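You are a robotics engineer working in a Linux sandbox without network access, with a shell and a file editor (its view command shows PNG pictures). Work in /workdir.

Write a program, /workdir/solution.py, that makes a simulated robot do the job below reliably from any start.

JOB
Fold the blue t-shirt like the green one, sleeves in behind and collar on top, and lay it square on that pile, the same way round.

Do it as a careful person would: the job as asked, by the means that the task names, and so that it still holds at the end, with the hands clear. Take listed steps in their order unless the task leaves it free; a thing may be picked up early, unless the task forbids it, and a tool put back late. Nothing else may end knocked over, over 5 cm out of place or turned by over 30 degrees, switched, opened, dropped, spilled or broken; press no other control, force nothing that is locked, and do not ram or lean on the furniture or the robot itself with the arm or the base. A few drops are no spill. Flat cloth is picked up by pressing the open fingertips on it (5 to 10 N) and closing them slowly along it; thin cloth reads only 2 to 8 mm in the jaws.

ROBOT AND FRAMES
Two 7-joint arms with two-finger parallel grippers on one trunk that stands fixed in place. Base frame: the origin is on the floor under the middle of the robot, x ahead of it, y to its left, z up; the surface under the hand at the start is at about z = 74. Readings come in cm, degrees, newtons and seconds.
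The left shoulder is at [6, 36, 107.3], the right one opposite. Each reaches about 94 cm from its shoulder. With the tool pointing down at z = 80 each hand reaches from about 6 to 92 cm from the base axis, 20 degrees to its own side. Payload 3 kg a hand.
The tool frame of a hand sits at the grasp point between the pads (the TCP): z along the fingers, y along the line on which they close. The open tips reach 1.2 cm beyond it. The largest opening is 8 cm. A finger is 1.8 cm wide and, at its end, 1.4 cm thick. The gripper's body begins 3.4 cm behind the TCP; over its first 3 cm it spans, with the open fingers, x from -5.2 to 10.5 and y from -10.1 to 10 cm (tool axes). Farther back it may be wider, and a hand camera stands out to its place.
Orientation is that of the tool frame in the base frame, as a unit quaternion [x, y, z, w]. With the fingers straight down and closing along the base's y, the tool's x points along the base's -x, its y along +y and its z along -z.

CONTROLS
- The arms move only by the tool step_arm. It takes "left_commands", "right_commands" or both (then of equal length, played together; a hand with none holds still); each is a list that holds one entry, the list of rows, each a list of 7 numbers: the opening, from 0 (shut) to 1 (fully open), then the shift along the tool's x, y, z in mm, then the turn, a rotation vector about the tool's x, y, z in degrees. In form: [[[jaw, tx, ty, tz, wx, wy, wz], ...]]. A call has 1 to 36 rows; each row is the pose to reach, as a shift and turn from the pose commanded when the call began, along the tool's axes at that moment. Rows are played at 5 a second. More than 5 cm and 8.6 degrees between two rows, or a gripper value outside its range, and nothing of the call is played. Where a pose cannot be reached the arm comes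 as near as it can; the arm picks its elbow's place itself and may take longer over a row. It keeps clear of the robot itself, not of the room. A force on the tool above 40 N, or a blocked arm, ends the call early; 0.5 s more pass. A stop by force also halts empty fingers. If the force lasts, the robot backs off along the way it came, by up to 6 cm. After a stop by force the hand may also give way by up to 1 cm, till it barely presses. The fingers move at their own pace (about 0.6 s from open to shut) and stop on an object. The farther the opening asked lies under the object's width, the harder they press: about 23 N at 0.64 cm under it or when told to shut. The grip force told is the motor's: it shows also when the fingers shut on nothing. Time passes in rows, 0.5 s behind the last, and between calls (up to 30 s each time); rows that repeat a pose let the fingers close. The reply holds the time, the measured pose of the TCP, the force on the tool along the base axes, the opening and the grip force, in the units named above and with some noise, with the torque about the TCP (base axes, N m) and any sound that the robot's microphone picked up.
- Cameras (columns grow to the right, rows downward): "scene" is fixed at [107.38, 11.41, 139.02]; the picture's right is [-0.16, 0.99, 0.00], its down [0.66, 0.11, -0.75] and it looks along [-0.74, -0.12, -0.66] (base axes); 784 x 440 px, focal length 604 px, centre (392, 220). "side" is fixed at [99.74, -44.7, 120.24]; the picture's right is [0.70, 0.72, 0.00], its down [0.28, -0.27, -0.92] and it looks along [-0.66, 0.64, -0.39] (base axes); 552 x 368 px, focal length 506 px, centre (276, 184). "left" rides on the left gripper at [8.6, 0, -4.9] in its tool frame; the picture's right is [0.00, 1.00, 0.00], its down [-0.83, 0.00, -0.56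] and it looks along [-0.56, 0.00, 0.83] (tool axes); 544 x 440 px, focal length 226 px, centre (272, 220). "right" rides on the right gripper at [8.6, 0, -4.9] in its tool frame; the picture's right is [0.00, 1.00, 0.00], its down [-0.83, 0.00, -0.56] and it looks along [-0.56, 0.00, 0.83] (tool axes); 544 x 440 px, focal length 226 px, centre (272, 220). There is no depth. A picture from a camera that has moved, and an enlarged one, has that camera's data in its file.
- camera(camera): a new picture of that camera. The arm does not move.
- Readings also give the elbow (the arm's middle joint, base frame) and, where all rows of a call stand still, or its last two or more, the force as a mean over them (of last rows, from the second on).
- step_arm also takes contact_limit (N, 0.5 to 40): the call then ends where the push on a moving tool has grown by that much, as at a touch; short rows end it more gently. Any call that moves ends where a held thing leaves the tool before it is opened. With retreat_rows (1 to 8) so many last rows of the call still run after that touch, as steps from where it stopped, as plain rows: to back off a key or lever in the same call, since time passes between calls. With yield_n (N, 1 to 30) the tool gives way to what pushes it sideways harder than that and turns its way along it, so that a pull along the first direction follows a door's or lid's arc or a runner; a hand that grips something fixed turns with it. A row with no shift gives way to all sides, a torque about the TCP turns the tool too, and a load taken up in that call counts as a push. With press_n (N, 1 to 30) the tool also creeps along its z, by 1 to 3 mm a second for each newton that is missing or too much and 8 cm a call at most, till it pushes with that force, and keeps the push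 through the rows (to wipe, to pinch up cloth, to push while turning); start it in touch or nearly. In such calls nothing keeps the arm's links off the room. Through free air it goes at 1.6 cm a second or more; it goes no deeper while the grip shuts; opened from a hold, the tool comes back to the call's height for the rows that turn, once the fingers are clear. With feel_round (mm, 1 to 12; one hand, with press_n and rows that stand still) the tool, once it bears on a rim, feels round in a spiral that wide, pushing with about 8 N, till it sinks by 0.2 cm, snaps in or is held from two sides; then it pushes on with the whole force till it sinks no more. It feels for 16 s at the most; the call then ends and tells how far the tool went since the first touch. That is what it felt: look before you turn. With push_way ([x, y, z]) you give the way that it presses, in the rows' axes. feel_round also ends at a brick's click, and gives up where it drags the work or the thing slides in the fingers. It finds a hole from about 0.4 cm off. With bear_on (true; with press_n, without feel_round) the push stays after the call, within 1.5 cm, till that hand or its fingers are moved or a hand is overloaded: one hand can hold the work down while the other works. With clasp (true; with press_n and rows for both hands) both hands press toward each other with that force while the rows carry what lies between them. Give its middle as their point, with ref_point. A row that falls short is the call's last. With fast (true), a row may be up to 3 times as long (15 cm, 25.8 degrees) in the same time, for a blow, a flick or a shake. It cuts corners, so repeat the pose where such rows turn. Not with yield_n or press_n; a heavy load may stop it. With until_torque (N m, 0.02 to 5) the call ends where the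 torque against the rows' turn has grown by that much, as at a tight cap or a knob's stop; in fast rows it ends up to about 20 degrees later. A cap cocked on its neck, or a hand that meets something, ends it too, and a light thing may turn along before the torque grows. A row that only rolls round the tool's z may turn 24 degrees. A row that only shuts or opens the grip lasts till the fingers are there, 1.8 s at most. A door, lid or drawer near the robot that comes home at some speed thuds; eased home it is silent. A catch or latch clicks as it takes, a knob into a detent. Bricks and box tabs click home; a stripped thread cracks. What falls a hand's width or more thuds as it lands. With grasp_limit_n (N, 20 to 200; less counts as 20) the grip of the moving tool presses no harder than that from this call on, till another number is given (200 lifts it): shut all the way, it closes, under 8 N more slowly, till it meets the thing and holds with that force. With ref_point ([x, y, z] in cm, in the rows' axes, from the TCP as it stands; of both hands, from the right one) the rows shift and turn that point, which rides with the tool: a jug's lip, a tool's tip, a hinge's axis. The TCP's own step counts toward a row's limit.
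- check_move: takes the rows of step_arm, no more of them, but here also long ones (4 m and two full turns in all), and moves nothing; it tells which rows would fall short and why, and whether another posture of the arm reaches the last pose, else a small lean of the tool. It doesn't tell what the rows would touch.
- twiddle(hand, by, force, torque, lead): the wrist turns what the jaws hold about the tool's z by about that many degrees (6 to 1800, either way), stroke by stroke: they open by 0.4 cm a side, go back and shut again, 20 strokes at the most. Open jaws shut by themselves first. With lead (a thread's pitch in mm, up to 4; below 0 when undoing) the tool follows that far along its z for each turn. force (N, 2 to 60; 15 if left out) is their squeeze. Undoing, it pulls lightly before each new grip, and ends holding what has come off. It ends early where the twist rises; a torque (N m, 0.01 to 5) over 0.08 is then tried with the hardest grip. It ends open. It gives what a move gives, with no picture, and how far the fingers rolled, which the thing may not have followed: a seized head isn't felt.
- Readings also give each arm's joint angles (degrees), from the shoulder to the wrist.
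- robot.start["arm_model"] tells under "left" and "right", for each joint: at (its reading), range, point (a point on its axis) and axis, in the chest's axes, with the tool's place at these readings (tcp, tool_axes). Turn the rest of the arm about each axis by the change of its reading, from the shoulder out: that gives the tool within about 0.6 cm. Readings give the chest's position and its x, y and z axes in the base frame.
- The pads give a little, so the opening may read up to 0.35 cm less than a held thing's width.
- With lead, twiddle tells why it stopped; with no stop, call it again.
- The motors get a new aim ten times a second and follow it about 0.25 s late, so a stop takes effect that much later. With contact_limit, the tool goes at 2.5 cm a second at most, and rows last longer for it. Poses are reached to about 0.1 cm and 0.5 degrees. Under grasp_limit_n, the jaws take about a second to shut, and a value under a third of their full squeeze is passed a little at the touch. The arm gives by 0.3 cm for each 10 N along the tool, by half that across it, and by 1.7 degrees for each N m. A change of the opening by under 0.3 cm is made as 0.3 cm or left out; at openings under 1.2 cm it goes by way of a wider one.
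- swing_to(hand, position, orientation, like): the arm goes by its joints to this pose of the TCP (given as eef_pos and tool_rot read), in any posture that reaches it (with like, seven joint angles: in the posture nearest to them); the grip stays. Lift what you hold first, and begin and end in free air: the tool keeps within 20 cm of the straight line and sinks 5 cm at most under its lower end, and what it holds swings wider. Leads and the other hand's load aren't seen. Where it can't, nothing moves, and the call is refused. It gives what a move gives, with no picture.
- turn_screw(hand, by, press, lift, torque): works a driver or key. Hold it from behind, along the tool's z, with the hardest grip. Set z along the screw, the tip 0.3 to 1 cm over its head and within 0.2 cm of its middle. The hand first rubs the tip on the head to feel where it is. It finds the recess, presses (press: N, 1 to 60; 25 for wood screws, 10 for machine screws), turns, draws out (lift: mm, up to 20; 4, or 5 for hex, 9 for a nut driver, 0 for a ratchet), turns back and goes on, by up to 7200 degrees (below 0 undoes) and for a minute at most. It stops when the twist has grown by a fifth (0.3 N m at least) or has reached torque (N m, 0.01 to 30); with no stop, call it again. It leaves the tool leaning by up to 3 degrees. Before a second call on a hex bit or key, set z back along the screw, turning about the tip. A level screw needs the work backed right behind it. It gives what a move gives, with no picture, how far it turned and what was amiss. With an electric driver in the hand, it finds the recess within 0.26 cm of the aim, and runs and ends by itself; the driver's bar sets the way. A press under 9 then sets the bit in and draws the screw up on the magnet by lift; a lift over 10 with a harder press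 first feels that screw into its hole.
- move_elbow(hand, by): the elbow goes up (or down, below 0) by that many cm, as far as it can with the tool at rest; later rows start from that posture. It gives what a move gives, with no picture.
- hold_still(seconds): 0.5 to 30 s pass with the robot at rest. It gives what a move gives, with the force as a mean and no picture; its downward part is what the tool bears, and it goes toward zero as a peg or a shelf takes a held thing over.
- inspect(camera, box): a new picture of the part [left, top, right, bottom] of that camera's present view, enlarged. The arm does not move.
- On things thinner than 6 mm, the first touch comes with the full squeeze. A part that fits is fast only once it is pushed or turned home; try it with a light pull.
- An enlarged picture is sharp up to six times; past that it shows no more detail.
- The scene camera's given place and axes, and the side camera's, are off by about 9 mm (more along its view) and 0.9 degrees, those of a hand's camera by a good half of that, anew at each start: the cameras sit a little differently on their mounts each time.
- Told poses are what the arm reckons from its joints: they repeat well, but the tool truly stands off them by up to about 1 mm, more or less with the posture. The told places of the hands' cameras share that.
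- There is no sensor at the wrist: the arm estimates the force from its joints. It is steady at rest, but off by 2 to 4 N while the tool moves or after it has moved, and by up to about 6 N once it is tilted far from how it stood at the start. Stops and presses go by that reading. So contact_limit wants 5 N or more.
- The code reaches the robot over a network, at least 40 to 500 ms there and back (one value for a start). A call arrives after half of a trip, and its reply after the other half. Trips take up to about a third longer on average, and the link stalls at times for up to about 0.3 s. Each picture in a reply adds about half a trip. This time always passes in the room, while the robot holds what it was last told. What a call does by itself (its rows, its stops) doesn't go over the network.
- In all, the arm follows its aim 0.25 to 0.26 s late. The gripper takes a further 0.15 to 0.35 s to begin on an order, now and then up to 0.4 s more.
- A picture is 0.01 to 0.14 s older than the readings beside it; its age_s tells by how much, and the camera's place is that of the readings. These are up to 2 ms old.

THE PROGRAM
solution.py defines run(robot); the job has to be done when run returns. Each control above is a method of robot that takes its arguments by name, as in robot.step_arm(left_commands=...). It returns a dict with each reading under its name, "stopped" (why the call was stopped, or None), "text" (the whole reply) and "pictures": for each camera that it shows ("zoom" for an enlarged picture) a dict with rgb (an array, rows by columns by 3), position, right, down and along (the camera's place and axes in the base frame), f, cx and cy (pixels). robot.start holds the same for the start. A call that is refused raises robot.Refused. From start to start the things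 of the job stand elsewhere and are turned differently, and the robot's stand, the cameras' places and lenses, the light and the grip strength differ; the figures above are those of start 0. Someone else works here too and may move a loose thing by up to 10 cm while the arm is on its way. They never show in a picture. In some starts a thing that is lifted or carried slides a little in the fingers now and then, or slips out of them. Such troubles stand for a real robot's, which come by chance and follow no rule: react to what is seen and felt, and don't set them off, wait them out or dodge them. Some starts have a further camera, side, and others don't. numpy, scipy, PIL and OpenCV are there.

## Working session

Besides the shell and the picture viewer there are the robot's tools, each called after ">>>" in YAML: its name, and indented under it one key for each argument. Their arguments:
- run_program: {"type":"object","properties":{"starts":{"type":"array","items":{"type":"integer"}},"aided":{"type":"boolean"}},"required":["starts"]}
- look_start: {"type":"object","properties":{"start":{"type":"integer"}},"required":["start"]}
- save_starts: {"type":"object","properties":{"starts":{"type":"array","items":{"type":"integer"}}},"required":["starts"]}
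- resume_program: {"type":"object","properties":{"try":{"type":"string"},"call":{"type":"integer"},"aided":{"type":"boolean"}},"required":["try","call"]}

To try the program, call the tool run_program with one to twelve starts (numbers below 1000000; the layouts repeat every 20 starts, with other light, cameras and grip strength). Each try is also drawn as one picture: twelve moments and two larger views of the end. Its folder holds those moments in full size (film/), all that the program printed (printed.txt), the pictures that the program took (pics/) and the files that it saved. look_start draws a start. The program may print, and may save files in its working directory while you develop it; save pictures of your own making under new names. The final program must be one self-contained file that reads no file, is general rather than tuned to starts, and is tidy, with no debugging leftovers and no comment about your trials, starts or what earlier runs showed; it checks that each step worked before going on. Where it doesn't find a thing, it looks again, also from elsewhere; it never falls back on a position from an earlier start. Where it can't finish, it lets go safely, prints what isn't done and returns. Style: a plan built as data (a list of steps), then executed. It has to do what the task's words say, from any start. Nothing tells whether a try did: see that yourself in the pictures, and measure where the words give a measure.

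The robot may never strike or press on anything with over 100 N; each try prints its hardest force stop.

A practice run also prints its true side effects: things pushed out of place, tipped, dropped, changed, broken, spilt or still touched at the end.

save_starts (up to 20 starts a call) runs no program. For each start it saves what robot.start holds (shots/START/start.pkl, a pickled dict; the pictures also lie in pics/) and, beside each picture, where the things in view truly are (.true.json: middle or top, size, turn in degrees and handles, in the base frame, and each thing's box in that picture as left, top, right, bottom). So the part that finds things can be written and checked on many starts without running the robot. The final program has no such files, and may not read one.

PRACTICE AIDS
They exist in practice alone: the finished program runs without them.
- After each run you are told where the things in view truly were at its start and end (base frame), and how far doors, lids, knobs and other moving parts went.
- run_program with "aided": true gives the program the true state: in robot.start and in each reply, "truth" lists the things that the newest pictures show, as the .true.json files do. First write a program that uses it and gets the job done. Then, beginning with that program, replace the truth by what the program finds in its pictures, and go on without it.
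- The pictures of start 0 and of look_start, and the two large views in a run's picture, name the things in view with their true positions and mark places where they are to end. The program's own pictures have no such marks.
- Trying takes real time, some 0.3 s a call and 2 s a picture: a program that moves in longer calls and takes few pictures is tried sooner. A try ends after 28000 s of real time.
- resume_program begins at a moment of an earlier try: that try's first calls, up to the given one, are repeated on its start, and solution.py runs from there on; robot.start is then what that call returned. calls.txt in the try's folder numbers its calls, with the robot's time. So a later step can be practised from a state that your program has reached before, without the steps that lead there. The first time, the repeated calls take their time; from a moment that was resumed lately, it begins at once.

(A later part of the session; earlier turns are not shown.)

```bash
cd /workdir && cat dev/lib0.py dev/e20.py dev/e13.py dev/e18.py; ls runs; nproc
```

```text
import time, pickle
import numpy as np, cv2
from scipy.spatial.transform import Rotation as Rot, Slerp

DOWN = Rot.from_quat([0, 1, 0, 0])
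def ori(yaw=0, pitch=0, roll=0):
    """pitch>0: fingers lean forward (along yaw direction)"""
    return Rot.from_euler('z', yaw, degrees=True) * Rot.from_euler('y', -pitch, degrees=True) * Rot.from_euler('x', roll, degrees=True) * DOWN

import builtins
_f=open('log.txt','w')
def print(*a,**k): builtins.print(*a,file=_f,flush=True)
class Rig:
    def __init__(s, robot):
        s.r = robot; s.last = robot.start; s.t0=time.time(); s.n=0
        s.jaw = {h: (1.0 if s.last[h+'_gripper_width']>7.5 else (0.0 if s.last[h+'_gripper_width']<1.2 else s.last[h+'_gripper_width']/8)) for h in ('left','right')}
        s.cmd = {}
        s.sync()
    def sync(s, hands=('left','right')):
        for h in hands: s.cmd[h] = s.pose(h)
    def pose(s, h):
        return np.array(s.last[h+'_eef_pos'], float), Rot.from_quat(s.last[h+'_tool_rot'])
    def log(s, tag):
        L=s.last
        print(f"[{time.time()-s.t0:6.0f}s clk {L['clock']:6.1f}] {tag}", *[f"{h[0]}:{np.round(L[h+'_eef_pos'],1).tolist()} F{np.round(L[h+'_force'],1).tolist()} w{L[h+'_gripper_width']:.2f} q{np.round(L[h+'_joint angles']).astype(int).tolist()}".replace(' ','') for h in ('left','right')], L['stopped'] or '', *[l[:200] for l in L['text'].split('\n') if ':' not in l[:45] and 'joints allow' not in l], flush=True)
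    def play(s, tracks, **kw):
        n = max(len(t) for t in tracks.values())
        tracks = {h: t + [t[-1]]*(n-len(t)) for h,t in tracks.items()}
        for i in range(0, n, 36):
            args = {}
            for h,t in tracks.items():
                p0,R0 = s.cmd[h]
                args[h+'_commands'] = [[[float(j), *map(float,R0.inv().apply(p-p0)*10), *map(float,(R0.inv()*R).as_rotvec(degrees=True))] for p,R,j in t[i:i+36]]]
            s.last = s.r.step_arm(**args, **kw)
            for h,t in tracks.items():
                p,R,j = t[i:i+36][-1]
                s.jaw[h]=j; s.cmd[h]=(p,R)
                q,Q=s.pose(h)
                if s.last['stopped'] or 'press_n' in kw or np.linalg.norm(q-p)>0.8: s.sync([h])
            if s.last['stopped']: break
        return s.last
    def go(s, step=4.5, tag='', turn=8.0, **kw):
        """left=[(pos,R,jaw),...] waypoints; synchronised"""
        ways = {h: kw.pop(h) for h in ('left','right') if h in kw}
        ways = {h: (w if isinstance(w,list) else [w]) for h,w in ways.items()}
        cur = {h: (*s.cmd[h], s.jaw[h]) for h in ways}
        tracks = {h: [] for h in ways}
        for k in range(max(len(w) for w in ways.values())):
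            nxt={}
            for h,w in ways.items():
                p,R,j = (tuple(w[min(k,len(w)-1)])+(None,None,None))[:3]
                nxt[h]=(cur[h][0] if p is None else np.array(p,float), cur[h][1] if R is None else R, cur[h][2] if j is None else j)
            n = max(max(np.linalg.norm(nxt[h][0]-cur[h][0])/step, np.degrees((cur[h][1].inv()*nxt[h][1]).magnitude())/turn) for h in ways)
            n = max(1,int(np.ceil(n)))
            for h in ways:
                rv=(cur[h][1].inv()*nxt[h][1]).as_rotvec()
                for i in range(1,n+1):
                    a=i/n
                    tracks[h].append((cur[h][0]*(1-a)+nxt[h][0]*a, cur[h][1]*Rot.from_rotvec(rv*a), cur[h][2]*(1-a)+nxt[h][2]*a))
            cur=nxt
        s.play(tracks, **kw); s.log(tag)
        return s.last
    def pic(s, cam, name=None, box=None):
        r = s.r.inspect(camera=cam, box=box) if box else s.r.camera(camera=cam)
        p = r['pictures']['zoom' if box else cam]
        if name:
            cv2.imwrite(name+'.png', p['rgb'][:,:,::-1]); pickle.dump(dict(p, truth=r.get('truth')), open(name+'.pkl','wb'))
        return p
def project(p, X):
    d=np.asarray(X,float)-p['position']; z=d@p['along']
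    return np.stack([p['cx']+p['f']*(d@p['right'])/z, p['cy']+p['f']*(d@p['down'])/z],-1)
def blue(r):
    for t in r.get('truth') or []:
        if t['name']=='blue t-shirt': return t
def tr(g):
    t=blue(g.last); print('   truth', t and (t['own_corners'], t['neck'], t['lies_open'])); return t
def topview(p, z=74.3, x0=40, x1=110, y0=-60, y1=60, res=0.125):
    xs=np.arange(x1,x0,-res); ys=np.arange(y1,y0,-res)
    X,Y=np.meshgrid(xs,ys,indexing='ij')
    uv=project(p,np.stack([X,Y,np.full_like(X,z)],-1)).astype(np.float32)
    return cv2.remap(p['rgb'],uv[...,0]-0.5,uv[...,1]-0.5,cv2.INTER_CUBIC)
def pinch(g, opening=0.5, force=7, **spots):
    """spots: hand=(xy, R)"""
    g.go(**{h:[([*xy,83],R,opening),([*xy,75.9],R,opening)] for h,(xy,R) in spots.items()},tag='hover')
    js=[opening]*3+[opening/2,0,0]
    g.play({h:[(*g.cmd[h],j) for j in js] for h in spots},press_n=force); g.log('pinch')

def ori2(spin, lean=0, toward=0):
    """jaws' yaw spin; fingers leaning by lean toward the azimuth toward"""
    a=np.radians(toward)
    return Rot.from_rotvec(np.radians(lean)*np.array([np.sin(a),-np.cos(a),0]))*Rot.from_euler('z',spin,degrees=True)*DOWN
def survey(g,name,c=(68,5),hand='right'):
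    p=g.pic(hand,name+'_w'); tr(g)
    u,v=project(p,[*c,74]); p=g.pic(hand,name+'_z',[max(0,int(u-160)),max(0,int(v-130)),min(544,int(u+160)),min(440,int(v+130))])
    cv2.imwrite(name+'.png',topview(p,x0=42,x1=102,y0=c[1]-40,y1=c[1]+40)[:,:,::-1])

SH={'left':np.array([6,36.]),'right':np.array([6,-36.])}
def azi(h,p): d=np.array(p[:2],float)-SH[h]; return np.degrees(np.arctan2(d[1],d[0]))
def P(h,p,lean=0,spin=None,jaw=None):
    a=azi(h,p); return (np.array(p,float),ori2(a if spin is None else spin,lean,a),jaw)
def Lp(*a,**k): return P('left',*a,**k)
def Rp(*a,**k): return P('right',*a,**k)
def swing(g,h,w):
    a=azi(h,w[0])*(-1 if h=='left' else 1)
    g.last=g.r.swing_to(hand=h,position=list(map(float,w[0])),orientation=list(map(float,w[1].as_quat())),like=[a-35,25,35,100,-20,60,0]); g.sync([h]); g.log('swing')
def check(g,**ways):
    args={}
    for h,w in ways.items():
        p0,R0=g.cmd[h]
        args[h+'_commands']=[[[0.5,*map(float,R0.inv().apply(np.array(p)-p0)*10),*map(float,(R0.inv()*R).as_rotvec(degrees=True))] for p,R,*_ in w]]
    return g.r.check_move(**args)

SG={'left':1,'right':-1}
def both(f): return {h:f(h,SG[h]) for h in SG}
def held(g): return min(g.last['left_gripper_width'],g.last['right_gripper_width'])>0.05
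def away(g,name,y=2):
    g.go(left=[Lp([52,35,108],0)],right=[([57,y-3,112],ori(0,-10),1)],tag='away'); survey(g,name,(66,y))
def pile(g,tag):
    r=g.r.camera(camera='right'); T={t['name']:t for t in r['truth']}
    o=[(T[n]['centre'],T[n]['yaw']) if n in T else None for n in ('folded green t-shirt','folded grey t-shirt')]
    print('PILE',tag,o); return complex(*o[0][0][:2]), o[0][1]+90
def xy(c): return [c.real,c.imag]
def cis(d): return np.exp(1j*np.radians(d))
def push(g,h,c0,t0,c1,t1,side,lean,z):
    dt=np.radians(t1-t0) or 1e-6; d0=(c1-c0)*1j*dt/(np.exp(1j*dt)-1); b=d0/cis(t0)
    ru=np.clip((64*dt-side*9.45*b.real)/b.imag,-5.5,5.5); print('push ru',ru,'ang',np.degrees(np.angle(b/(1j*side))))
    def at(s,gap,zz):
        c=c0+d0*(np.exp(1j*dt*s)-1)/(1j*dt); t=t0+np.degrees(dt)*s
        return ([*xy(c+cis(t)*complex(ru,-side*(9.45+gap))),zz],ori2(90+t,lean,t+90*side),1)
    gap=0.9*np.cos(np.radians(lean))+1.2*np.sin(np.radians(lean))
    swing(g,h,at(0,gap+3,92))
    g.go(**{h:[at(0,gap+3,80),at(0,gap+3,z)]},tag='down')
    g.go(**{h:[at(s,gap,z) for s in np.linspace(0,1,6)]},step=1.5,tag='push')
    g.pic('scene','push%d'%side)
    g.go(**{h:[at(1,gap+2.5,z+0.5),at(1,gap+4,92)]},tag='up')
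def look(g,name,y):
    swing(g,'right',([57,y,112],ori(0,-10))); g.go(right=[(None,None,1)]); survey(g,name,(66,y+2))
def run(robot):
    g=Rig(robot)
    swing(g,'right',([62,-14,100],ori(90,10))); swing(g,'left',([62,24,100],ori(-90,10)))
    pinch(g,opening=0.55,left=((72.2,18.6),ori(-90,10)),right=((73.6,-8.1),ori(90,10)))
    yc=17
    def w(x,z,j=None,y=yc,R=None,t=0): return {h:([*xy(complex(0,y)+x+cis(t)*1j*s*13.4),z],R,j) for h,s in SG.items()}
    def seq(*ws): return {h:[a[h] for a in ws] for h in ('left','right')}
    g.go(**seq(w(73,104,y=5.3),w(75,102),w(75,102),w(75,102)),step=3,tag='lift')
    if not held(g): return
    g.go(**seq(w(75,96),w(57,77.5),w(55,76.5),w(55,76.5,0.4),w(55,88)),step=2.5,tag='lay')
    g.go(left=[Lp([50,40,105],0,-60)],tag='away')
    look(g,'half',-28)
    c0,t0=pile(g,'home')
    push(g,'right',c0,t0,complex(64.5,-14),-8,1,18,76.0)
    look(g,'pushed',-12)
    c,t=pile(g,'work')
    R=ori(0,15)
    swing(g,'right',([56,3,95],R)); swing(g,'left',([56,31,95],R))
    pinch(g,opening=0.55,force=8,left=((56.0,yc+13.4),R),right=((56.0,yc-13.4),R))
    e=cis(t); R2=ori(t,15)
    def w(u,z,j=None): return {h:([*xy(c+e*complex(u,s*13.4)),z],R2,j) for h,s in SG.items()}
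    u0=-11.45+1.6
    up={h:([68,yc+s*13.4,107],R,None) for h,s in SG.items()}
    g.go(**seq(up,w(u0+21,107),w(u0+21,107),w(u0+21,107)),step=3,tag='lift')
    g.pic('scene','d_scene'); g.pic('side','d_side')
    if not held(g): return
    g.go(**seq(w(u0+21,100),w(u0+2,81.7),w(u0,80),w(u0,80,0.4),w(u0,92)),step=2.5,tag='lay')
    g.go(left=[Lp([50,35,105],0,-60)],tag='away')
    look(g,'onpile',-14); pile(g,'after D')
    c,t=pile(g,'work2'); e=cis(t)
    for s in (1,-1):
        tuck(g,c,t,s,'t%d'%s)
    c,t=pile(g,'after E')
    swing(g,'left',Lp([45,35,105],0,-30))
    push(g,'right',c,t,c0,t0,-1,33,76.3)
    look(g,'final',-35); pile(g,'final')
    g.log('end')
def tuck(g,c,t,s,name,H=10.5):
    e=cis(t); far,near='right','left'; Z=4.2
    Rf=ori(180+t); Rn=ori(t,25)
    F=lambda v,z,du=0:([*xy(c+e*complex(6.9+du,s*v)),z+Z],Rf,None)
    N=lambda v,z,du=0:([*xy(c+e*complex(-9.5-du,s*v)),z+Z],Rn,None)
    swing(g,near,([46,14,100],Rn)); swing(g,far,([72,-30,100],ori(170)))
    g.go(**{far:[F(7.8,86)]})
    print(check(g,**{far:[F(7.8,80),F(7.8,75.5),F(-0.7,86)],near:[N(7.8,86,2),N(7.8,75.5),N(-0.7,86)]})['text'][:400])
    g.go(**{near:[N(7.8,86,2)]})
    op=0.6
    g.go(**{h:[(*w(7.8,80)[:2],op),(*w(7.8,75.9)[:2],op)] for h,w in ((far,F),(near,N))},tag='hover')
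    g.play({h:[(*g.cmd[h],j) for j in [op]*3+[op/2,0,0]] for h in SG},press_n=8); g.log('pinch')
    g.go(**{h:[w(6.3,80.5,.3),w(7.8-(H-2),75.5+H,.3)] for h,w in ((far,F),(near,N))},step=3,tag='lift')
    g.pic('side',name+'_side'); g.pic('scene',name+'_scene')
    g.go(**{h:[w(7.8-(H-3),73.5+H,.3),w(5.8,78.5,.3),w(7.5,77,.3),(None,None,0.4),w(7.5,86)] for h,w in ((far,F),(near,N))},step=2.5,tag='lay')
    g.go(**{near:[([46,14,100],)],far:[([72,-30,100],)]},tag='away')
    look(g,name,-14)
def run(robot):
    g=Rig(robot)
    yl,yr=18.6,-8.2
    swing(g,'right',([62,-14,100],ori(90,10))); swing(g,'left',([62,24,100],ori(-90,10)))
    pinch(g,opening=0.4,left=((73.5,yl),ori(-90,10)),right=((73.5,yr),ori(90,10)))
    w=lambda x,z,j=None,dy=0:dict(left=([x,yl+dy,z],None,j),right=([x,yr+dy,z],None,j))
    def seq(*ws): return {h:[a[h] for a in ws] for h in ('left','right')}
    g.go(**seq(w(73.5,106),w(79,103,dy=-8),w(79,103,dy=-8),w(79,103,dy=-8)),step=3,tag='lift')
    g.pic('side','l_side'); g.pic('scene','l_scene'); tr(g)
    if min(g.last['left_gripper_width'],g.last['right_gripper_width'])<0.1: return
    g.go(**seq(w(79,96,dy=-8),w(60,77.5,dy=-8),w(58,76.5,dy=-8),w(58,76.5,0.4,dy=-8),w(58,86,dy=-8)),step=2.5,tag='lay')
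    g.go(left=[Lp([55,35,105],0,-60)],right=[([60,-10,112],ori(0,-10),1)],tag='away')
    survey(g,'pk',(68,-3))
    for spin in (0,180):
        swing(g,'right',([74,-30,100],ori(spin))); swing(g,'left',([50,15,100],ori(0,20)))
        for y in (6,-4,-12,-20):
            out=[]
            for nm,R,Rf in (('p20',ori(0,20),ori(spin)),('p20r',ori(0,20),ori2(spin,15,90)),('p20f',ori(0,20),ori2(spin,15,0)),('v',ori(0,0),ori(spin)),('l',ori(0,20,15),ori2(spin,15,90)),('l2',ori(0,20,-15),ori2(spin,15,90))):
                t=check(g,right=[([76,y,86],Rf),([76,y,75.5],Rf)],left=[([60,y,86],R),([60,y,75.5],R)])['text']
                out.append(nm+':'+('MEET' if 'meet' in t else 'short' if 'short' in t else 'ok'))
            print(spin,y,out)
    g.log('end')
def tuck(g,far,near,xf,xn,yf,s,name,H=10.5):
    Rf=ori(180); Rn=ori(0,20)
    swing(g,near,([48,-s*18,100],Rn)); swing(g,far,([72,s*22,100],ori(-s*170)))
    g.go(**{far:[([xf,yf,90],Rf)]}); g.go(**{near:[([xn-2,yf,90],Rn)]})
    pinch(g,opening=0.6,force=8,**{far:((xf,yf),Rf),near:((xn,yf),Rn)})
    f=lambda y,z:([xf+0.3,y,z],Rf,None)
    n=lambda y,z:([xn-0.3,y,z],Rn,None)
    g.go(**{h:[w(yf-s*1.5,80.5),w(yf-s*(H-2),75.5+H)] for h,w in ((far,f),(near,n))},step=3,tag='lift')
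    g.pic('side',name+'_side'); g.pic('scene',name+'_scene')
    g.go(**{h:[w(yf-s*(H-3),73.5+H),w(yf-s*2,78.5),w(yf-s*0.3,77),(None,None,0.4),w(yf-s*0.3,88)] for h,w in ((far,f),(near,n))},step=2.5,tag='lay')
    g.go(**{near:[([48,-s*18,100],)],far:[([72,s*22,100],)]},tag='away')
    swing(g,'right',([57,-4,112],ori(0,-10))); g.go(right=[(None,None,1)])
    survey(g,name,(68,-3))
def run(robot):
    g=Rig(robot)
    tuck(g,'left','right',75.5,59.2,5.2,1,'t1')
    tuck(g,'right','left',75.5,59.2,-10.4,-1,'t2')
    g.log('end')
002_start0
003_start0
004_start0
005_start0
006_start0
007_start0
008_start0
009_start0
010_start0
011_start0
011_start1
011_start2
011_start3
012_start0
013_start0
014_start0
015_start0
016_start0
017_start0
018_start0
019_start0
020_start0
021_start0
022_start0
023_start0
024_start0
024_start16
025_start0
026_start0
027_start1
027_start10
027_start12
027_start16
027_start2
027_start3
027_start4
027_start5
027_start6
027_start7
027_start8
027_start9
2
```

View /workdir/start0/pics/000_scene.png

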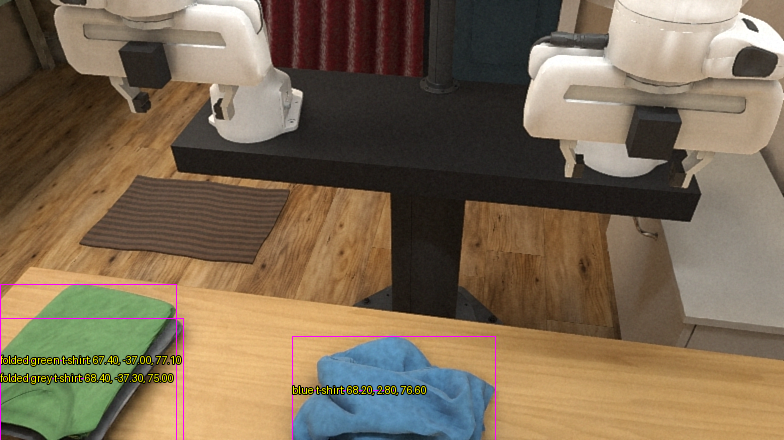

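```bash
cd /workdir && ls runs/022_start0 runs/025_start0 runs/026_start0 runs/027_start3 runs/005_start0 | head -150; cat tmp/v.py; python3 tmp/v.py 4 1.0 runs/027_start{3,6,9,10}/diag.png
```

```text
runs/005_start0:
calls.txt
film
film.png
h1.pkl
h1.png
laid.pkl
laid.png
pics
pre.pkl
pre.png
printed.txt
solution.py
top.png

runs/022_start0:
calls.txt
cuffs.png
cuffs_w.pkl
cuffs_w.png
cuffs_z.pkl
cuffs_z.png
film
film.png
g_left.pkl
g_left.png
g_scene.pkl
g_scene.png
log.txt
pics
printed.txt
solution.py

runs/025_start0:
calls.txt
film
film.png
half.png
half_w.pkl
half_w.png
half_z.pkl
half_z.png
log.txt
pics
printed.txt
solution.py

runs/026_start0:
calls.txt
d_scene.pkl
d_scene.png
d_side.pkl
d_side.png
film
film.png
final.png
final_w.pkl
final_w.png
final_z.pkl
final_z.png
half.png
half_w.pkl
half_w.png
half_z.pkl
half_z.png
log.txt
onpile.png
onpile_w.pkl
onpile_w.png
onpile_z.pkl
onpile_z.png
pics
printed.txt
push-1.pkl
push-1.png
push1.pkl
push1.png
pushed.png
pushed_w.pkl
pushed_w.png
pushed_z.pkl
pushed_z.png
solution.py
t-1.png
t-1_scene.pkl
t-1_scene.png
t-1_side.pkl
t-1_side.png
t-1_w.pkl
t-1_w.png
t-1_z.pkl
t-1_z.png
t1.png
t1_scene.pkl
t1_scene.png
t1_side.pkl
t1_side.png
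t1_w.pkl
t1_w.png
t1_z.pkl
t1_z.png

runs/027_start3:
calls.txt
diag.png
diag_r.png
film
film.png
log.txt
p001.pkl
p002.pkl
p003.pkl
p004.pkl
p005.pkl
p006.pkl
p007.pkl
p008.pkl
p009.pkl
p010.pkl
pics
plan001.png
plan002.png
plan003.png
plan010.png
printed.txt
solution.py
import sys,cv2,numpy as np
# v.py ncol scale files...
n=int(sys.argv[1]); sc=float(sys.argv[2]); ims=[]
for f in sys.argv[3:]:
    a=cv2.imread(f)
    if a is None: print('missing',f); continue
    a=cv2.resize(a,None,fx=sc,fy=sc,interpolation=cv2.INTER_CUBIC if sc>1 else cv2.INTER_AREA)
    cv2.putText(a,'/'.join(f.split('/')[-2:]),(3,14),0,0.45,(0,255,255),1); ims.append(a)
H=max(a.shape[0] for a in ims); W=max(a.shape[1] for a in ims)
m=np.zeros((H*((len(ims)+n-1)//n),W*n,3),np.uint8)
for i,a in enumerate(ims): m[i//n*H:i//n*H+a.shape[0],i%n*W:i%n*W+a.shape[1]]=a
cv2.imwrite('/workdir/tmp/v.jpg',m,[1,88]); print(m.shape)
(240, 1440, 3)
```

View /workdir/tmp/v.jpg

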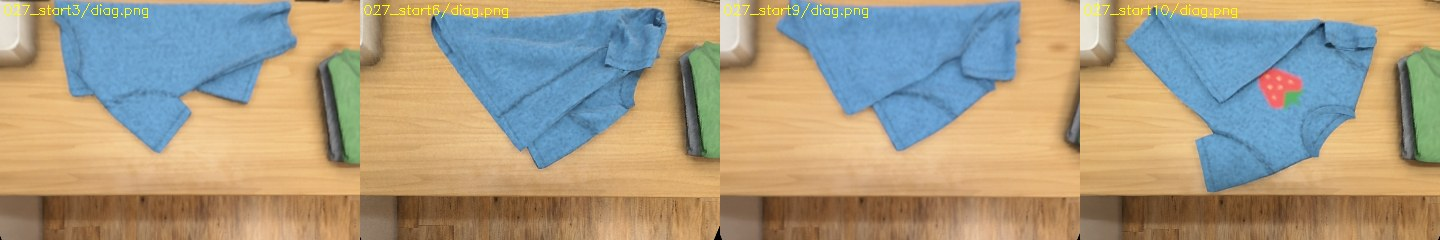

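```bash
cd /workdir && python3 tmp/v.py 3 0.8 runs/022_start0/cuffs.png runs/025_start0/half.png runs/026_start0/{pushed,onpile,t1,t-1,final}.png runs/005_start0/top.png; cat runs/022_start0/solution.py | tail -25; cat runs/026_start0/printed.txt | head -30
```

```text
(1344, 2304, 3)
def away(g,name,y=2):
    g.go(left=[Lp([52,35,108],0)],right=[([57,y-3,112],ori(0,-10),1)],tag='away'); survey(g,name,(66,y))
def run(robot):
    g=Rig(robot)
    swing(g,'right',([72,-22,100],ori(30,10))); swing(g,'left',([54,22,100],ori(-80,0)))
    pinch(g,opening=0.55,left=((55.0,17.5),ori(-80,10)),right=((78.5,-15.5),ori(30,20)))
    h=21.5; y=3
    g.go(left=[([55,17.5,88],),Lp([58,y+h,118],30),Lp([46,y+h,115],25)],right=[([78.5,-15.5,88],),Rp([62,y-h,118],30),Rp([46,y-h,115],25)],tag='stretch')
    if not held(g): return
    g.go(**both(lambda a,s:[P(a,[44,y+s*h,83],10),P(a,[78,y+s*h,79],20),P(a,[78,y+s*h,77],20),(None,None,0.6),P(a,[78,y+s*h,88],20)]),tag='lay')
    away(g,'cuffs'); t=tr(g)
    c=np.array(t['own_corners'][:2]); c=c[np.argsort(-c[:,1])]
    E=51; Y={'left':c[0,1]-1.5,'right':c[1,1]+1.5}
    O=lambda s,l,tw=15:ori2(-90*s,l,0)
    for a,s in SG.items(): swing(g,a,([42,Y[a]+s*5,92],O(s,50)))
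    g.go(**both(lambda a,s:[([42,Y[a],74],O(s,85),0.8),([E-1.9,Y[a],74],)]),tag='approach')
    g.pic('scene','g_scene'); g.pic('left','g_left')
    g.go(**both(lambda a,s:[(None,None,0)]),tag='grip')
    if not held(g): return
    y=1; h=(Y['left']-Y['right'])/2
    g.go(**both(lambda a,s:[([52,Y[a],90],O(s,70)),([58,y+s*h,122],O(s,35)),([45,y+s*h,122],O(s,25))]),tag='lift')
    g.pic('scene','h1'); tr(g)
    g.go(**both(lambda a,s:[([44,y+s*h,84],O(s,10)),([78,y+s*h,79],O(s,15)),([85,y+s*h,77.5],O(s,20)),(None,None,0.4),([88,y+s*h,79],O(s,30)),([87,y+s*h,88],O(s,35))]),tag='lay')
    away(g,'top')
    g.log('end')
```

View /workdir/tmp/v.jpg

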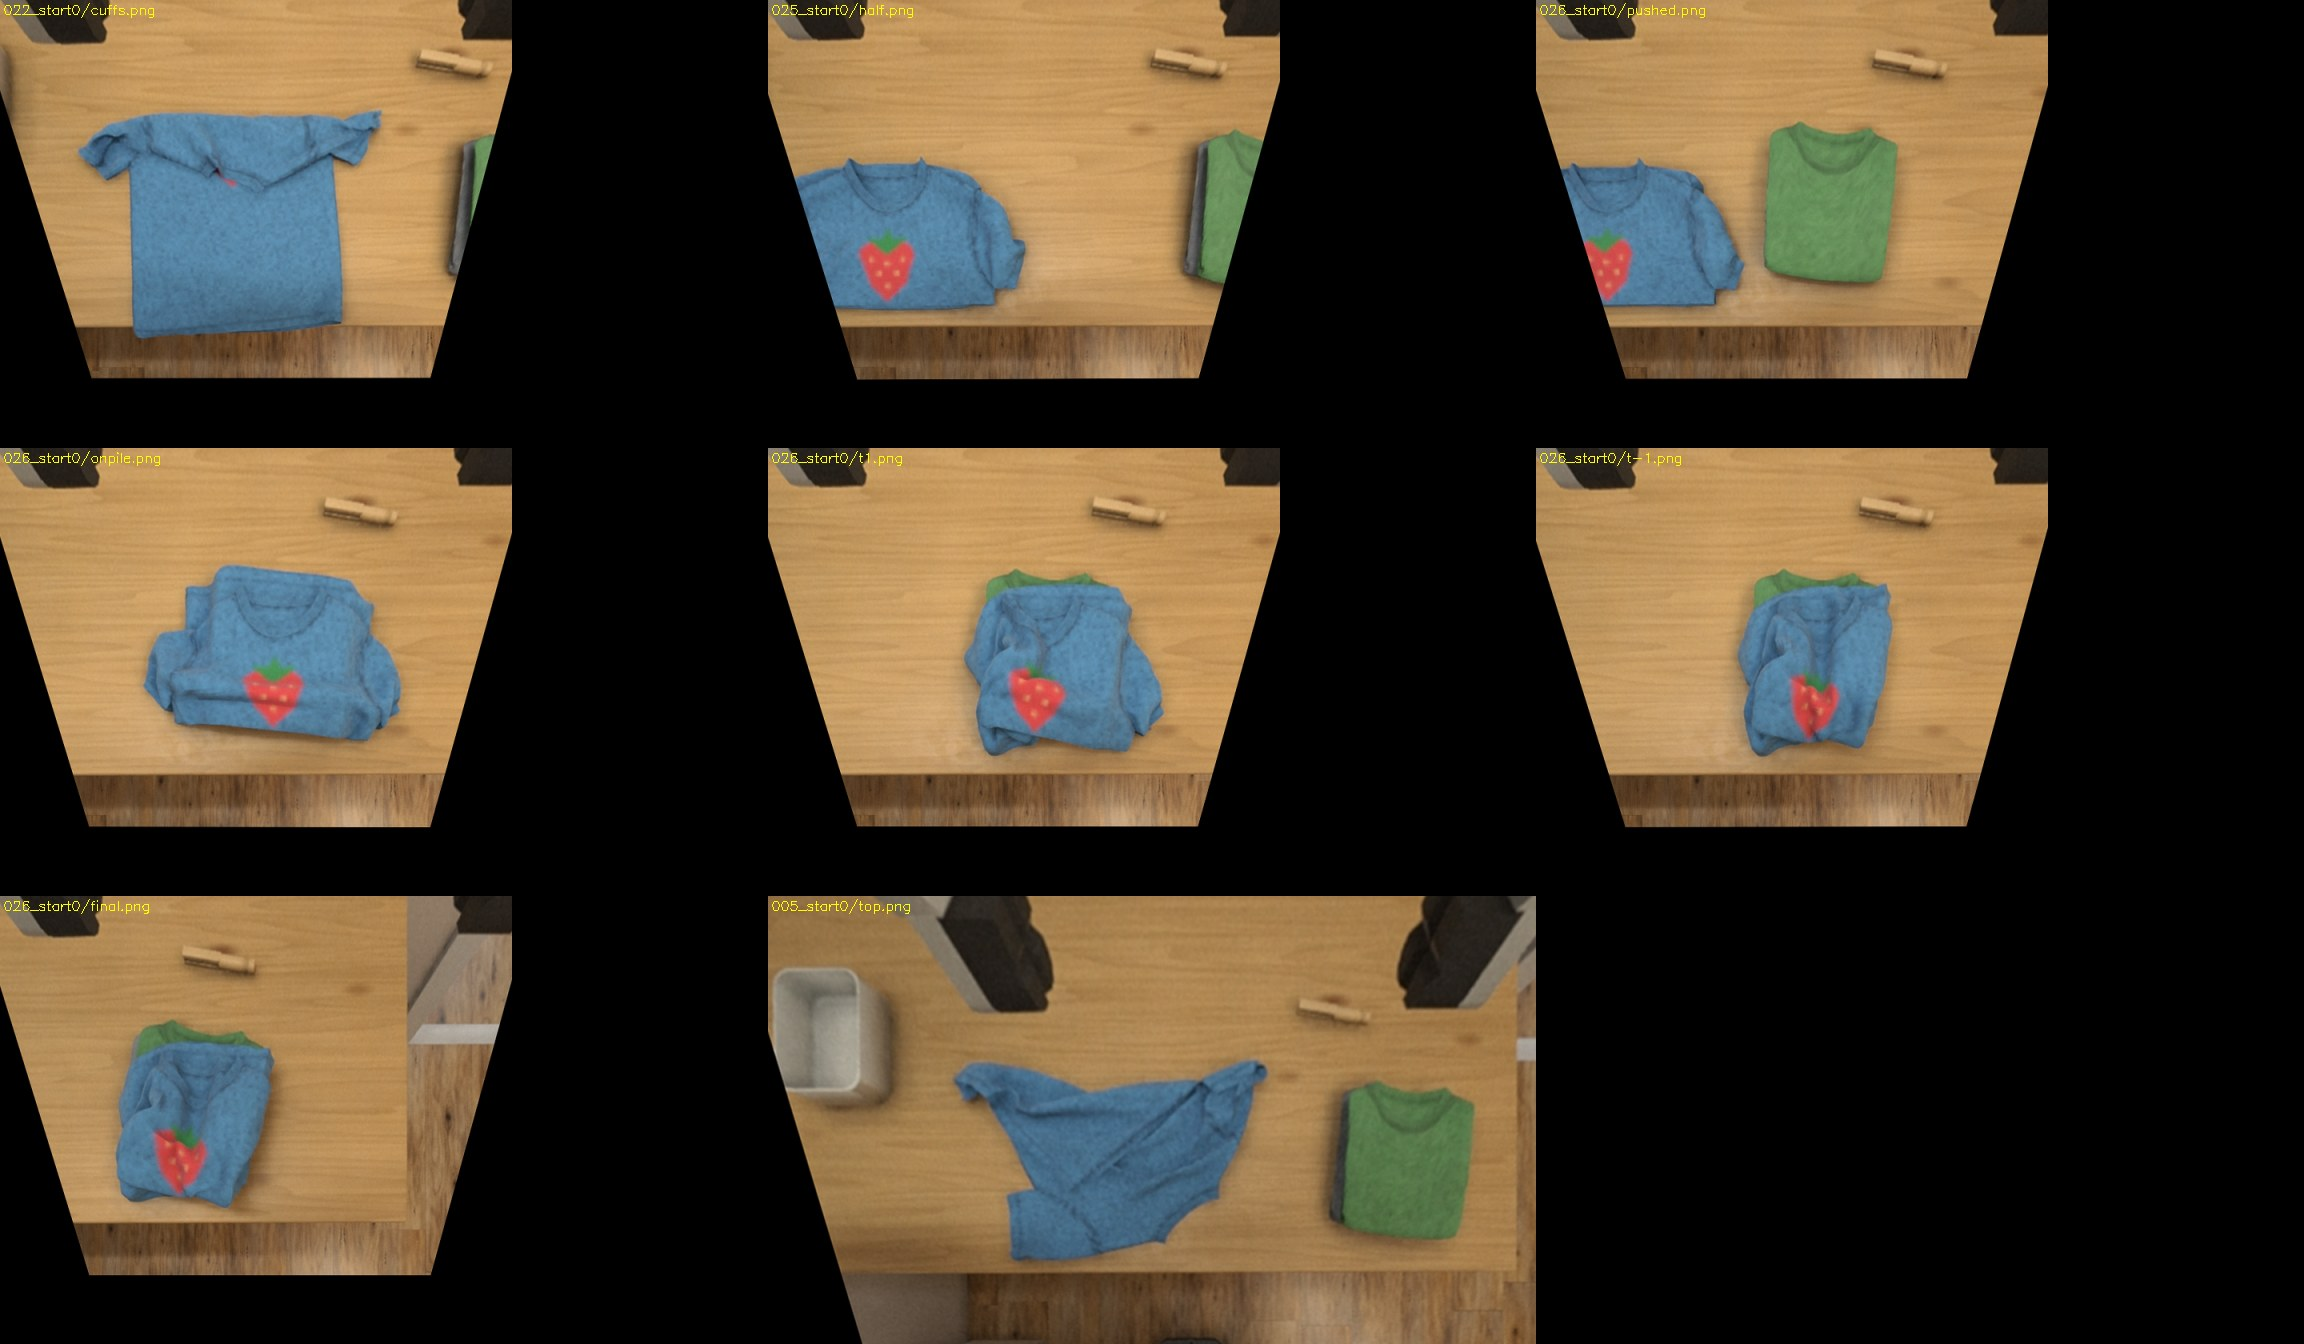

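```bash
cd /workdir && for r in 006 007 008 009 010 012 013 014 015 016 017 018 019 020 021 023; do echo "== $r: $(ls runs/${r}_start0/*.png | xargs -n1 basename | grep -v '_[wz].png' | tr '\n' ' ')"; done; for e in 14 15 16 17 19; do echo "--- e$e"; cat dev/e$e.py; done
```

```text
== 006: film.png h1.png laid.png top.png zoom.png 
== 007: film.png h1.png 
== 008: film.png h1.png top.png 
== 009: film.png h1.png top.png 
== 010: film.png t1.png t1_scene.png t1_side.png t2.png t2_scene.png t2_side.png 
== 012: c_side.png film.png fin.png l_scene.png l_side.png t2.png t2_side.png 
== 013: film.png l_scene.png l_side.png pk.png 
== 014: a_scene.png a_side.png b_scene.png b_side.png c_scene.png c_side.png film.png pk.png 
== 015: film.png h1.png top.png 
== 016: film.png h1.png top.png 
== 017: film.png l_scene.png l_side.png pk.png 
== 018: film.png t1.png t1_scene.png t1_side.png t2.png t2_scene.png t2_side.png 
== 019: film.png h1.png h2.png 
== 020: film.png s0.png s1.png s2.png s3.png 
== 021: film.png h1.png h2.png top.png 
== 023: film.png t1.png t1_scene.png t1_side.png t2.png t2_scene.png t2_side.png 
--- e14
def tuck(g,xf,xn,yf,s,name,H=11):
    Rf=ori2(0,12,90); Rn=ori(0,20)
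    pinch(g,opening=0.35,right=((xf,yf),Rf),left=((xn,yf),Rn))
    f=lambda y,z:([xf+0.3,y,z],Rf,None)
    n=lambda y,z:([xn-0.3,y,z],Rn,None)
    g.go(**{h:[w(yf-s*1.5,80.5),w(yf-s*(H-2),75.5+H)] for h,w in (('right',f),('left',n))},step=3,tag='lift')
    g.pic('side',name+'_side'); g.pic('scene',name+'_scene')
    g.go(**{h:[w(yf-s*(H-3),73.5+H),w(yf-s*1,78.5),w(yf+s*0.7,77),(None,None,0.35),w(yf+s*0.7,86)] for h,w in (('right',f),('left',n))},step=2.5,tag='lay')
    g.go(left=[([50,20,100],)],tag='away')
    g.go(right=[([60,-10,112],ori(0,-10),1)],tag='away')
    survey(g,name,(68,-3))
def run(robot):
    g=Rig(robot)
    swing(g,'right',([74,-20,100],ori(0))); swing(g,'left',([52,15,100],ori(0,20)))
    g.go(right=[([76.3,0,92],ori2(0,12,90))],left=[([57,8,92],)])
    tuck(g,76.3,59.7,5.4,1,'t1')
    g.go(right=[([76.3,-14,92],ori2(0,12,90))]); g.go(left=[([57,-6,92],)])
    tuck(g,76.3,59.7,-10.6,-1,'t2')
    g.log('end')
--- e15
def run(robot):
    g=Rig(robot)
    a,b=np.array([56.6,7.0]),np.array([71.5,-13.0])
    swing(g,'right',([68,-20,100],ori(20,0))); swing(g,'left',([54,15,100],ori(-20,0)))
    pinch(g,opening=0.55,left=(a,ori(-10,10)),right=(b,ori(-45,0)))
    tr(g)
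    h=np.linalg.norm(a-b)/2-1.0; y=1
    g.go(left=[([*a,90],),([66,y+h,122],ori(0,35)),([84,y+h,123],ori(0,50)),([86,y+h,120],ori(0,55)),(),(),()],right=[([*b,90],),([66,y-h,122],ori(0,35)),([84,y-h,123],ori(0,50)),([86,y-h,120],ori(0,55)),(),(),()],tag='lift')
    g.pic('scene','h1'); g.pic('side','h2'); tr(g)
    if min(g.last['left_gripper_width'],g.last['right_gripper_width'])<0.1: return
    g.go(left=[([88,y+h,114],ori(0,60)),([52,y+h,77.5],ori(0,20)),([49.5,y+h,76],),(None,None,0.5),([46,y+h,84],),Lp([55,35,110],0)],right=[([88,y-h,114],ori(0,60)),([52,y-h,77.5],ori(0,20)),([49.5,y-h,76],),(None,None,0.5),([46,y-h,84],),([58,-3,112],ori(0,-10),1)],step=3.5,tag='lay')
    survey(g,'top',(68,1))
    g.log('end')
--- e16
def run(robot):
    g=Rig(robot)
    swing(g,'right',([62,-14,90],ori(0))); swing(g,'left',([62,24,90],ori(0)))
    rng=np.random.default_rng(1)
    res=[]
    xs=[56,62,68,73]
    k=0
    for rep in range(4):
        for op,f,n in ((0.4,7,4),(0.6,7,4),(0.4,10,4),(0.6,10,8),(0.85,9,5)):
            x=xs[k%4]+rng.uniform(-1.5,1.5); k+=1
            a=(x,17.0-op*2+rng.uniform(-.5,.5)); b=(x+rng.uniform(-1,1),-7.5+op*2+rng.uniform(-.5,.5))
            sp=dict(left=(a,ori(-90)),right=(b,ori(90))) if rep%2 else dict(left=((a[0],a[1]+.5),ori(0)),right=((b[0],b[1]-.5),ori(0)))
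            g.go(**{h:[([*xy,81],R,op),([*xy,75.9],R,op)] for h,(xy,R) in sp.items()},tag='hover')
            js=[op]*3+list(np.linspace(op,0,n+1)[1:])+[0]
            t0=g.last['clock']
            g.play({h:[(*g.cmd[h],j) for j in js] for h in sp},press_n=f); g.log('pinch')
            dt=g.last['clock']-t0
            w0=[g.last[h+'_gripper_width'] for h in sp]; z0=[g.last[h+'_eef_pos'][2] for h in sp]
            g.go(**{h:[([*xy,81],R,0),()] for h,(xy,R) in sp.items()},step=2,tag='lift')
            w1=[g.last[h+'_gripper_width'] for h in sp]
            print('RES',rep,op,f,n,round(dt,1),z0,w0,w1)
            g.go(**{h:[([*xy,76.2],R,0),(None,None,op),([*xy,81],)] for h,(xy,R) in sp.items()},step=3,tag='drop')
        g.pic('scene',f's{rep}')
    g.log('end')
--- e17
def run(robot):
    g=Rig(robot)
    swing(g,'right',([72,-22,100],ori(30,10))); swing(g,'left',([54,22,100],ori(-80,0)))
    pinch(g,opening=0.55,left=((55.0,17.5),ori(-80,10)),right=((78.5,-15.5),ori(30,20)))
    h=21.5; y=3
    g.go(left=[([55,17.5,88],),Lp([58,y+h,118],30),Lp([46,y+h,115],25)],right=[([78.5,-15.5,88],),Rp([62,y-h,118],30),Rp([46,y-h,115],25)],tag='stretch')
    if not held(g): return
    g.go(**both(lambda a,s:[P(a,[44,y+s*h,83],10),P(a,[78,y+s*h,79],20),P(a,[78,y+s*h,77],20),(None,None,0.6),P(a,[78,y+s*h,88],20)]),tag='lay')
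    away(g,'cuffs'); t=tr(g)
    c=np.array(t['own_corners'][:2]); c=c[np.argsort(-c[:,1])]
    E=51; Y={'left':c[0,1]-1.5,'right':c[1,1]+1.5}
    O=lambda s,l,tw=15:ori2(-90*s,l,0)
    for a,s in SG.items(): swing(g,a,([42,Y[a]+s*5,92],O(s,50)))
    g.go(**both(lambda a,s:[([42,Y[a],74],O(s,85),0.8),([E-1.9,Y[a],74],)]),tag='approach')
    g.pic('scene','g_scene'); g.pic('left','g_left')
    g.go(**both(lambda a,s:[(None,None,0)]),tag='grip')
    if not held(g): return
    y=1; h=(Y['left']-Y['right'])/2
    g.go(**both(lambda a,s:[([52,Y[a],90],O(s,70)),([58,y+s*h,122],O(s,35)),([45,y+s*h,122],O(s,25))]),tag='lift')
    g.pic('scene','h1'); tr(g)
    g.go(**both(lambda a,s:[([44,y+s*h,84],O(s,10)),([78,y+s*h,79],O(s,15)),([85,y+s*h,77.5],O(s,20)),(None,None,0.4),([88,y+s*h,79],O(s,30)),([87,y+s*h,88],O(s,35))]),tag='lay')
    away(g,'top')
    g.log('end')
--- e19
def pile(g,tag):
    r=g.r.camera(camera='right'); T={t['name']:t for t in r['truth']}
    o=[(T[n]['centre'],T[n]['yaw']) if n in T else None for n in ('folded green t-shirt','folded grey t-shirt')]
    print('PILE',tag,o); return o
def run(robot):
    g=Rig(robot)
    g.go(right=[([58,-28,108],ori(0,-10),1)])
    (c,yaw),_=pile(g,'start'); c=np.array(c[:2]); th=yaw+90
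    R=ori(90+th)
    for F,op in ((6,0.8),(12,0.8)):
      for d,rot in (([0,9],0),([0,-9],0)):
        g.go(right=[([*c,88],R,op),([*c,80.0],)],tag='hover')
        p=g.cmd['right'][0]
        g.play({'right':[(p,R,op)]*4+[(p+np.array([*d,0])*i/8,R,op) for i in range(1,9)]},press_n=F); g.log('drag')
        g.go(right=[([*(c+d),90],),([58,-28,108],ori(0,-10),1)])
        (c,yaw),_=pile(g,f'press {F} {d}'); c=np.array(c[:2]); th=yaw+90; R=ori(90+th)
    a=np.radians(th); v=np.array([-np.sin(a),np.cos(a)])
    R=ori(90+th,18); s=c-v*13
    g.go(right=[([*s,88],R,1),([*s,75.8],),([*(c-v*10.9),75.8],)],tag='side')
    g.go(right=[([*(c-v*10.9+[0,9]),75.8],)],step=1.2,tag='push')
    g.pic('scene','push1')
    g.go(right=[([*(c-v*13+[0,9]),75.8],),([*(c-v*13+[0,9]),90],),([58,-28,108],ori(0,-10),1)])
    (c,yaw),_=pile(g,f'side left'); c=np.array(c[:2]); th=yaw+90
    a=np.radians(th); v=np.array([-np.sin(a),np.cos(a)])
    R=ori2(90+th,38,th-90); s=c+v*13
    g.go(right=[([*s,90],R,1),([*s,75.9],),([*(c+v*11),75.9],)],tag='side')
    g.go(right=[([*(c+v*11-[0,9]),75.9],)],step=1.2,tag='push')
    g.pic('scene','push2')
    g.go(right=[([*(c+v*13-[0,9]),75.9],),([*(c+v*13-[0,9]),90],),([58,-28,108],ori(0,-10),1)])
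    pile(g,f'side back')
```

```bash
cd /workdir && python3 tmp/v.py 4 0.62 runs/010_start0/{t1,t2}.png runs/012_start0/{t2,fin}.png runs/013_start0/pk.png runs/014_start0/pk.png runs/017_start0/pk.png runs/018_start0/{t1,t2}.png runs/023_start0/{t1,t2}.png runs/018_start0/t1_side.png runs/012_start0/{l_side,c_side}.png runs/014_start0/{a_side,b_side}.png; cat dev/e10.py dev/e11.py dev/e12.py; grep RES runs/020_start0/*.txt | cut -c1-150
```

```text
(1192, 1588, 3)
def run(robot):
    g=Rig(robot)
    yl,yr=13.0,-4.0
    g.go(left=[([68,22,100],ori(-90,10))],right=[([68,-12,100],ori(90,10))],tag='turn')
    pinch(g,opening=0.4,left=((71,yl),ori(-90,15)),right=((71,yr),ori(90,15)))
    w=lambda x,z,j=None:dict(left=([x,yl+0.2,z],None,j),right=([x,yr-0.2,z],None,j))
    def seq(*ws): return {h:[a[h] for a in ws] for h in ('left','right')}
    g.go(**seq(w(71,100),w(79,99),w(79,99),w(79,99)),step=3,tag='lift')
    g.pic('side','l_side'); g.pic('scene','l_scene'); tr(g)
    g.go(**seq(w(79,96),w(60,77.5),w(58,76.5),w(58,76.5,0.4),w(58,86)),step=2.5,tag='lay')
    g.go(left=[Lp([55,35,105],0,-60)],right=[([60,-10,112],ori(45,-5),1)],tag='away')
    survey(g,'pk')
    g.log('end')
def run(robot):
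    g=Rig(robot)
    g.go(right=[([68,-6,100],ori(0,0))],tag='turn')
    pinch(g,opening=0.4,right=((68,-5.5),ori(0,0)))
    g.go(right=[([68,-7,77],),([68,-15,77],)],step=2,tag='drag')
    g.pic('scene','a_scene'); g.pic('side','a_side')
    g.go(right=[([68,-22,84],),([68,-28,84],)],step=2,tag='drag')
    g.pic('scene','b_scene'); g.pic('side','b_side')
    g.go(right=[([68,-38,83],),([68,-47,81],),(None,None,0.4),([68,-47,90],),([60,-35,112],ori(0,-15),1)],step=2,tag='drag')
    g.pic('scene','c_scene'); g.pic('side','c_side')
    survey(g,'pk',(68,-35))
    g.log('end')
def run(robot):
    g=Rig(robot)
    swing(g,'right',Rp([54,-10,100])); swing(g,'left',Lp([58,25,100]))
    pinch(g,opening=0.4,left=((54,18.6),ori(0)),right=((54.7,-7.8),ori(0)))
    tr(g)
    h=12.9; y=5
    g.go(left=[([54,18.6,90],),Lp([60,y+h,122],35,0),Lp([45,y+h,122],25,0)],right=[([54.7,-7.8,90],),Rp([60,y-h,122],35,0),Rp([45,y-h,122],25,0)],tag='lift')
    g.pic('scene','h1'); tr(g)
    if min(g.last['left_gripper_width'],g.last['right_gripper_width'])<0.1: return
    g.go(left=[Lp([44,y+h,84],10,0),Lp([80,y+h,80],20,0),Lp([88,y+h,79],35,0),(None,None,0.5),Lp([80,y+h,90],30,0),Lp([60,35,110],0)],right=[Rp([44,y-h,84],10,0),Rp([80,y-h,80],20,0),Rp([88,y-h,79],35,0),(None,None,0.5),Rp([80,y-h,90],30,0),([60,-5,112],ori(0,-10),1)],tag='lay')
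    survey(g,'top')
    g.log('end')
runs/020_start0/log.txt:RES 0 0.4 7 4 7.8 [75.45, 75.48] [0.61, 0.65] [0.31, 0.39]
runs/020_start0/log.txt:RES 0 0.6 7 4 8.7 [75.45, 75.55] [0.48, 0.48] [0.44, 0.44]
runs/020_start0/log.txt:RES 0 0.4 10 4 8.3 [75.44, 75.46] [0.65, 0.73] [0.31, 0.36]
runs/020_start0/log.txt:RES 0 0.6 10 8 9.5 [75.55, 75.54] [0.41, 0.66] [0.39, 0.54]
runs/020_start0/log.txt:RES 0 0.85 9 5 5.5 [75.44, 75.47] [0.41, 0.48] [0.41, 0.44]
runs/020_start0/log.txt:RES 1 0.4 7 4 8.5 [75.46, 75.46] [0.7, 0.65] [0.31, 0.37]
runs/020_start0/log.txt:RES 1 0.6 7 4 8.3 [75.45, 75.48] [0.41, 0.41] [0.41, 0.39]
runs/020_start0/log.txt:RES 1 0.4 10 4 2.9 [75.63, 75.67] [0.65, 0.88] [0.44, 0.2]
runs/020_start0/log.txt:RES 1 0.6 10 8 9.8 [75.47, 75.47] [0.61, 0.36] [0.36, 0.34]
runs/020_start0/log.txt:RES 1 0.85 9 5 9.9 [75.46, 75.47] [0.7, 0.65] [0.68, 0.65]
runs/020_start0/log.txt:RES 2 0.4 7 4 8.5 [75.63, 75.64] [0.8, 0.24] [0.34, 0.24]
runs/020_start0/log.txt:RES 2 0.6 7 4 8.5 [75.55, 75.58] [0.42, 0.42] [0.42, 0.42]
runs/020_start0/log.txt:RES 2 0.4 10 4 8.5 [75.43, 75.46] [0.65, 0.71] [0.37, 0.44]
runs/020_start0/log.txt:RES 2 0.6 10 8 5.2 [75.46, 75.59] [0.54, 0.56] [0.41, 0.48]
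runs/020_start0/log.txt:RES 2 0.85 9 5 10.1 [75.58, 75.72] [0.49, 0.66] [0.49, 0.49]
runs/020_start0/log.txt:RES 3 0.4 7 4 7.7 [75.55, 75.49] [0.7, 0.37] [0.32, 0.37]
runs/020_start0/log.txt:RES 3 0.6 7 4 5.5 [75.47, 75.59] [0.42, 0.48] [0.41, 0.48]
runs/020_start0/log.txt:RES 3 0.4 10 4 7.7 [75.45, 75.46] [0.49, 0.75] [0.24, 0.29]
runs/020_start0/log.txt:RES 3 0.6 10 8 10.3 [75.45, 75.47] [0.44, 0.68] [0.44, 0.41]
runs/020_start0/log.txt:RES 3 0.85 9 5 9.5 [75.48, 75.62] [0.42, 0.51] [0.41, 0.42]
```

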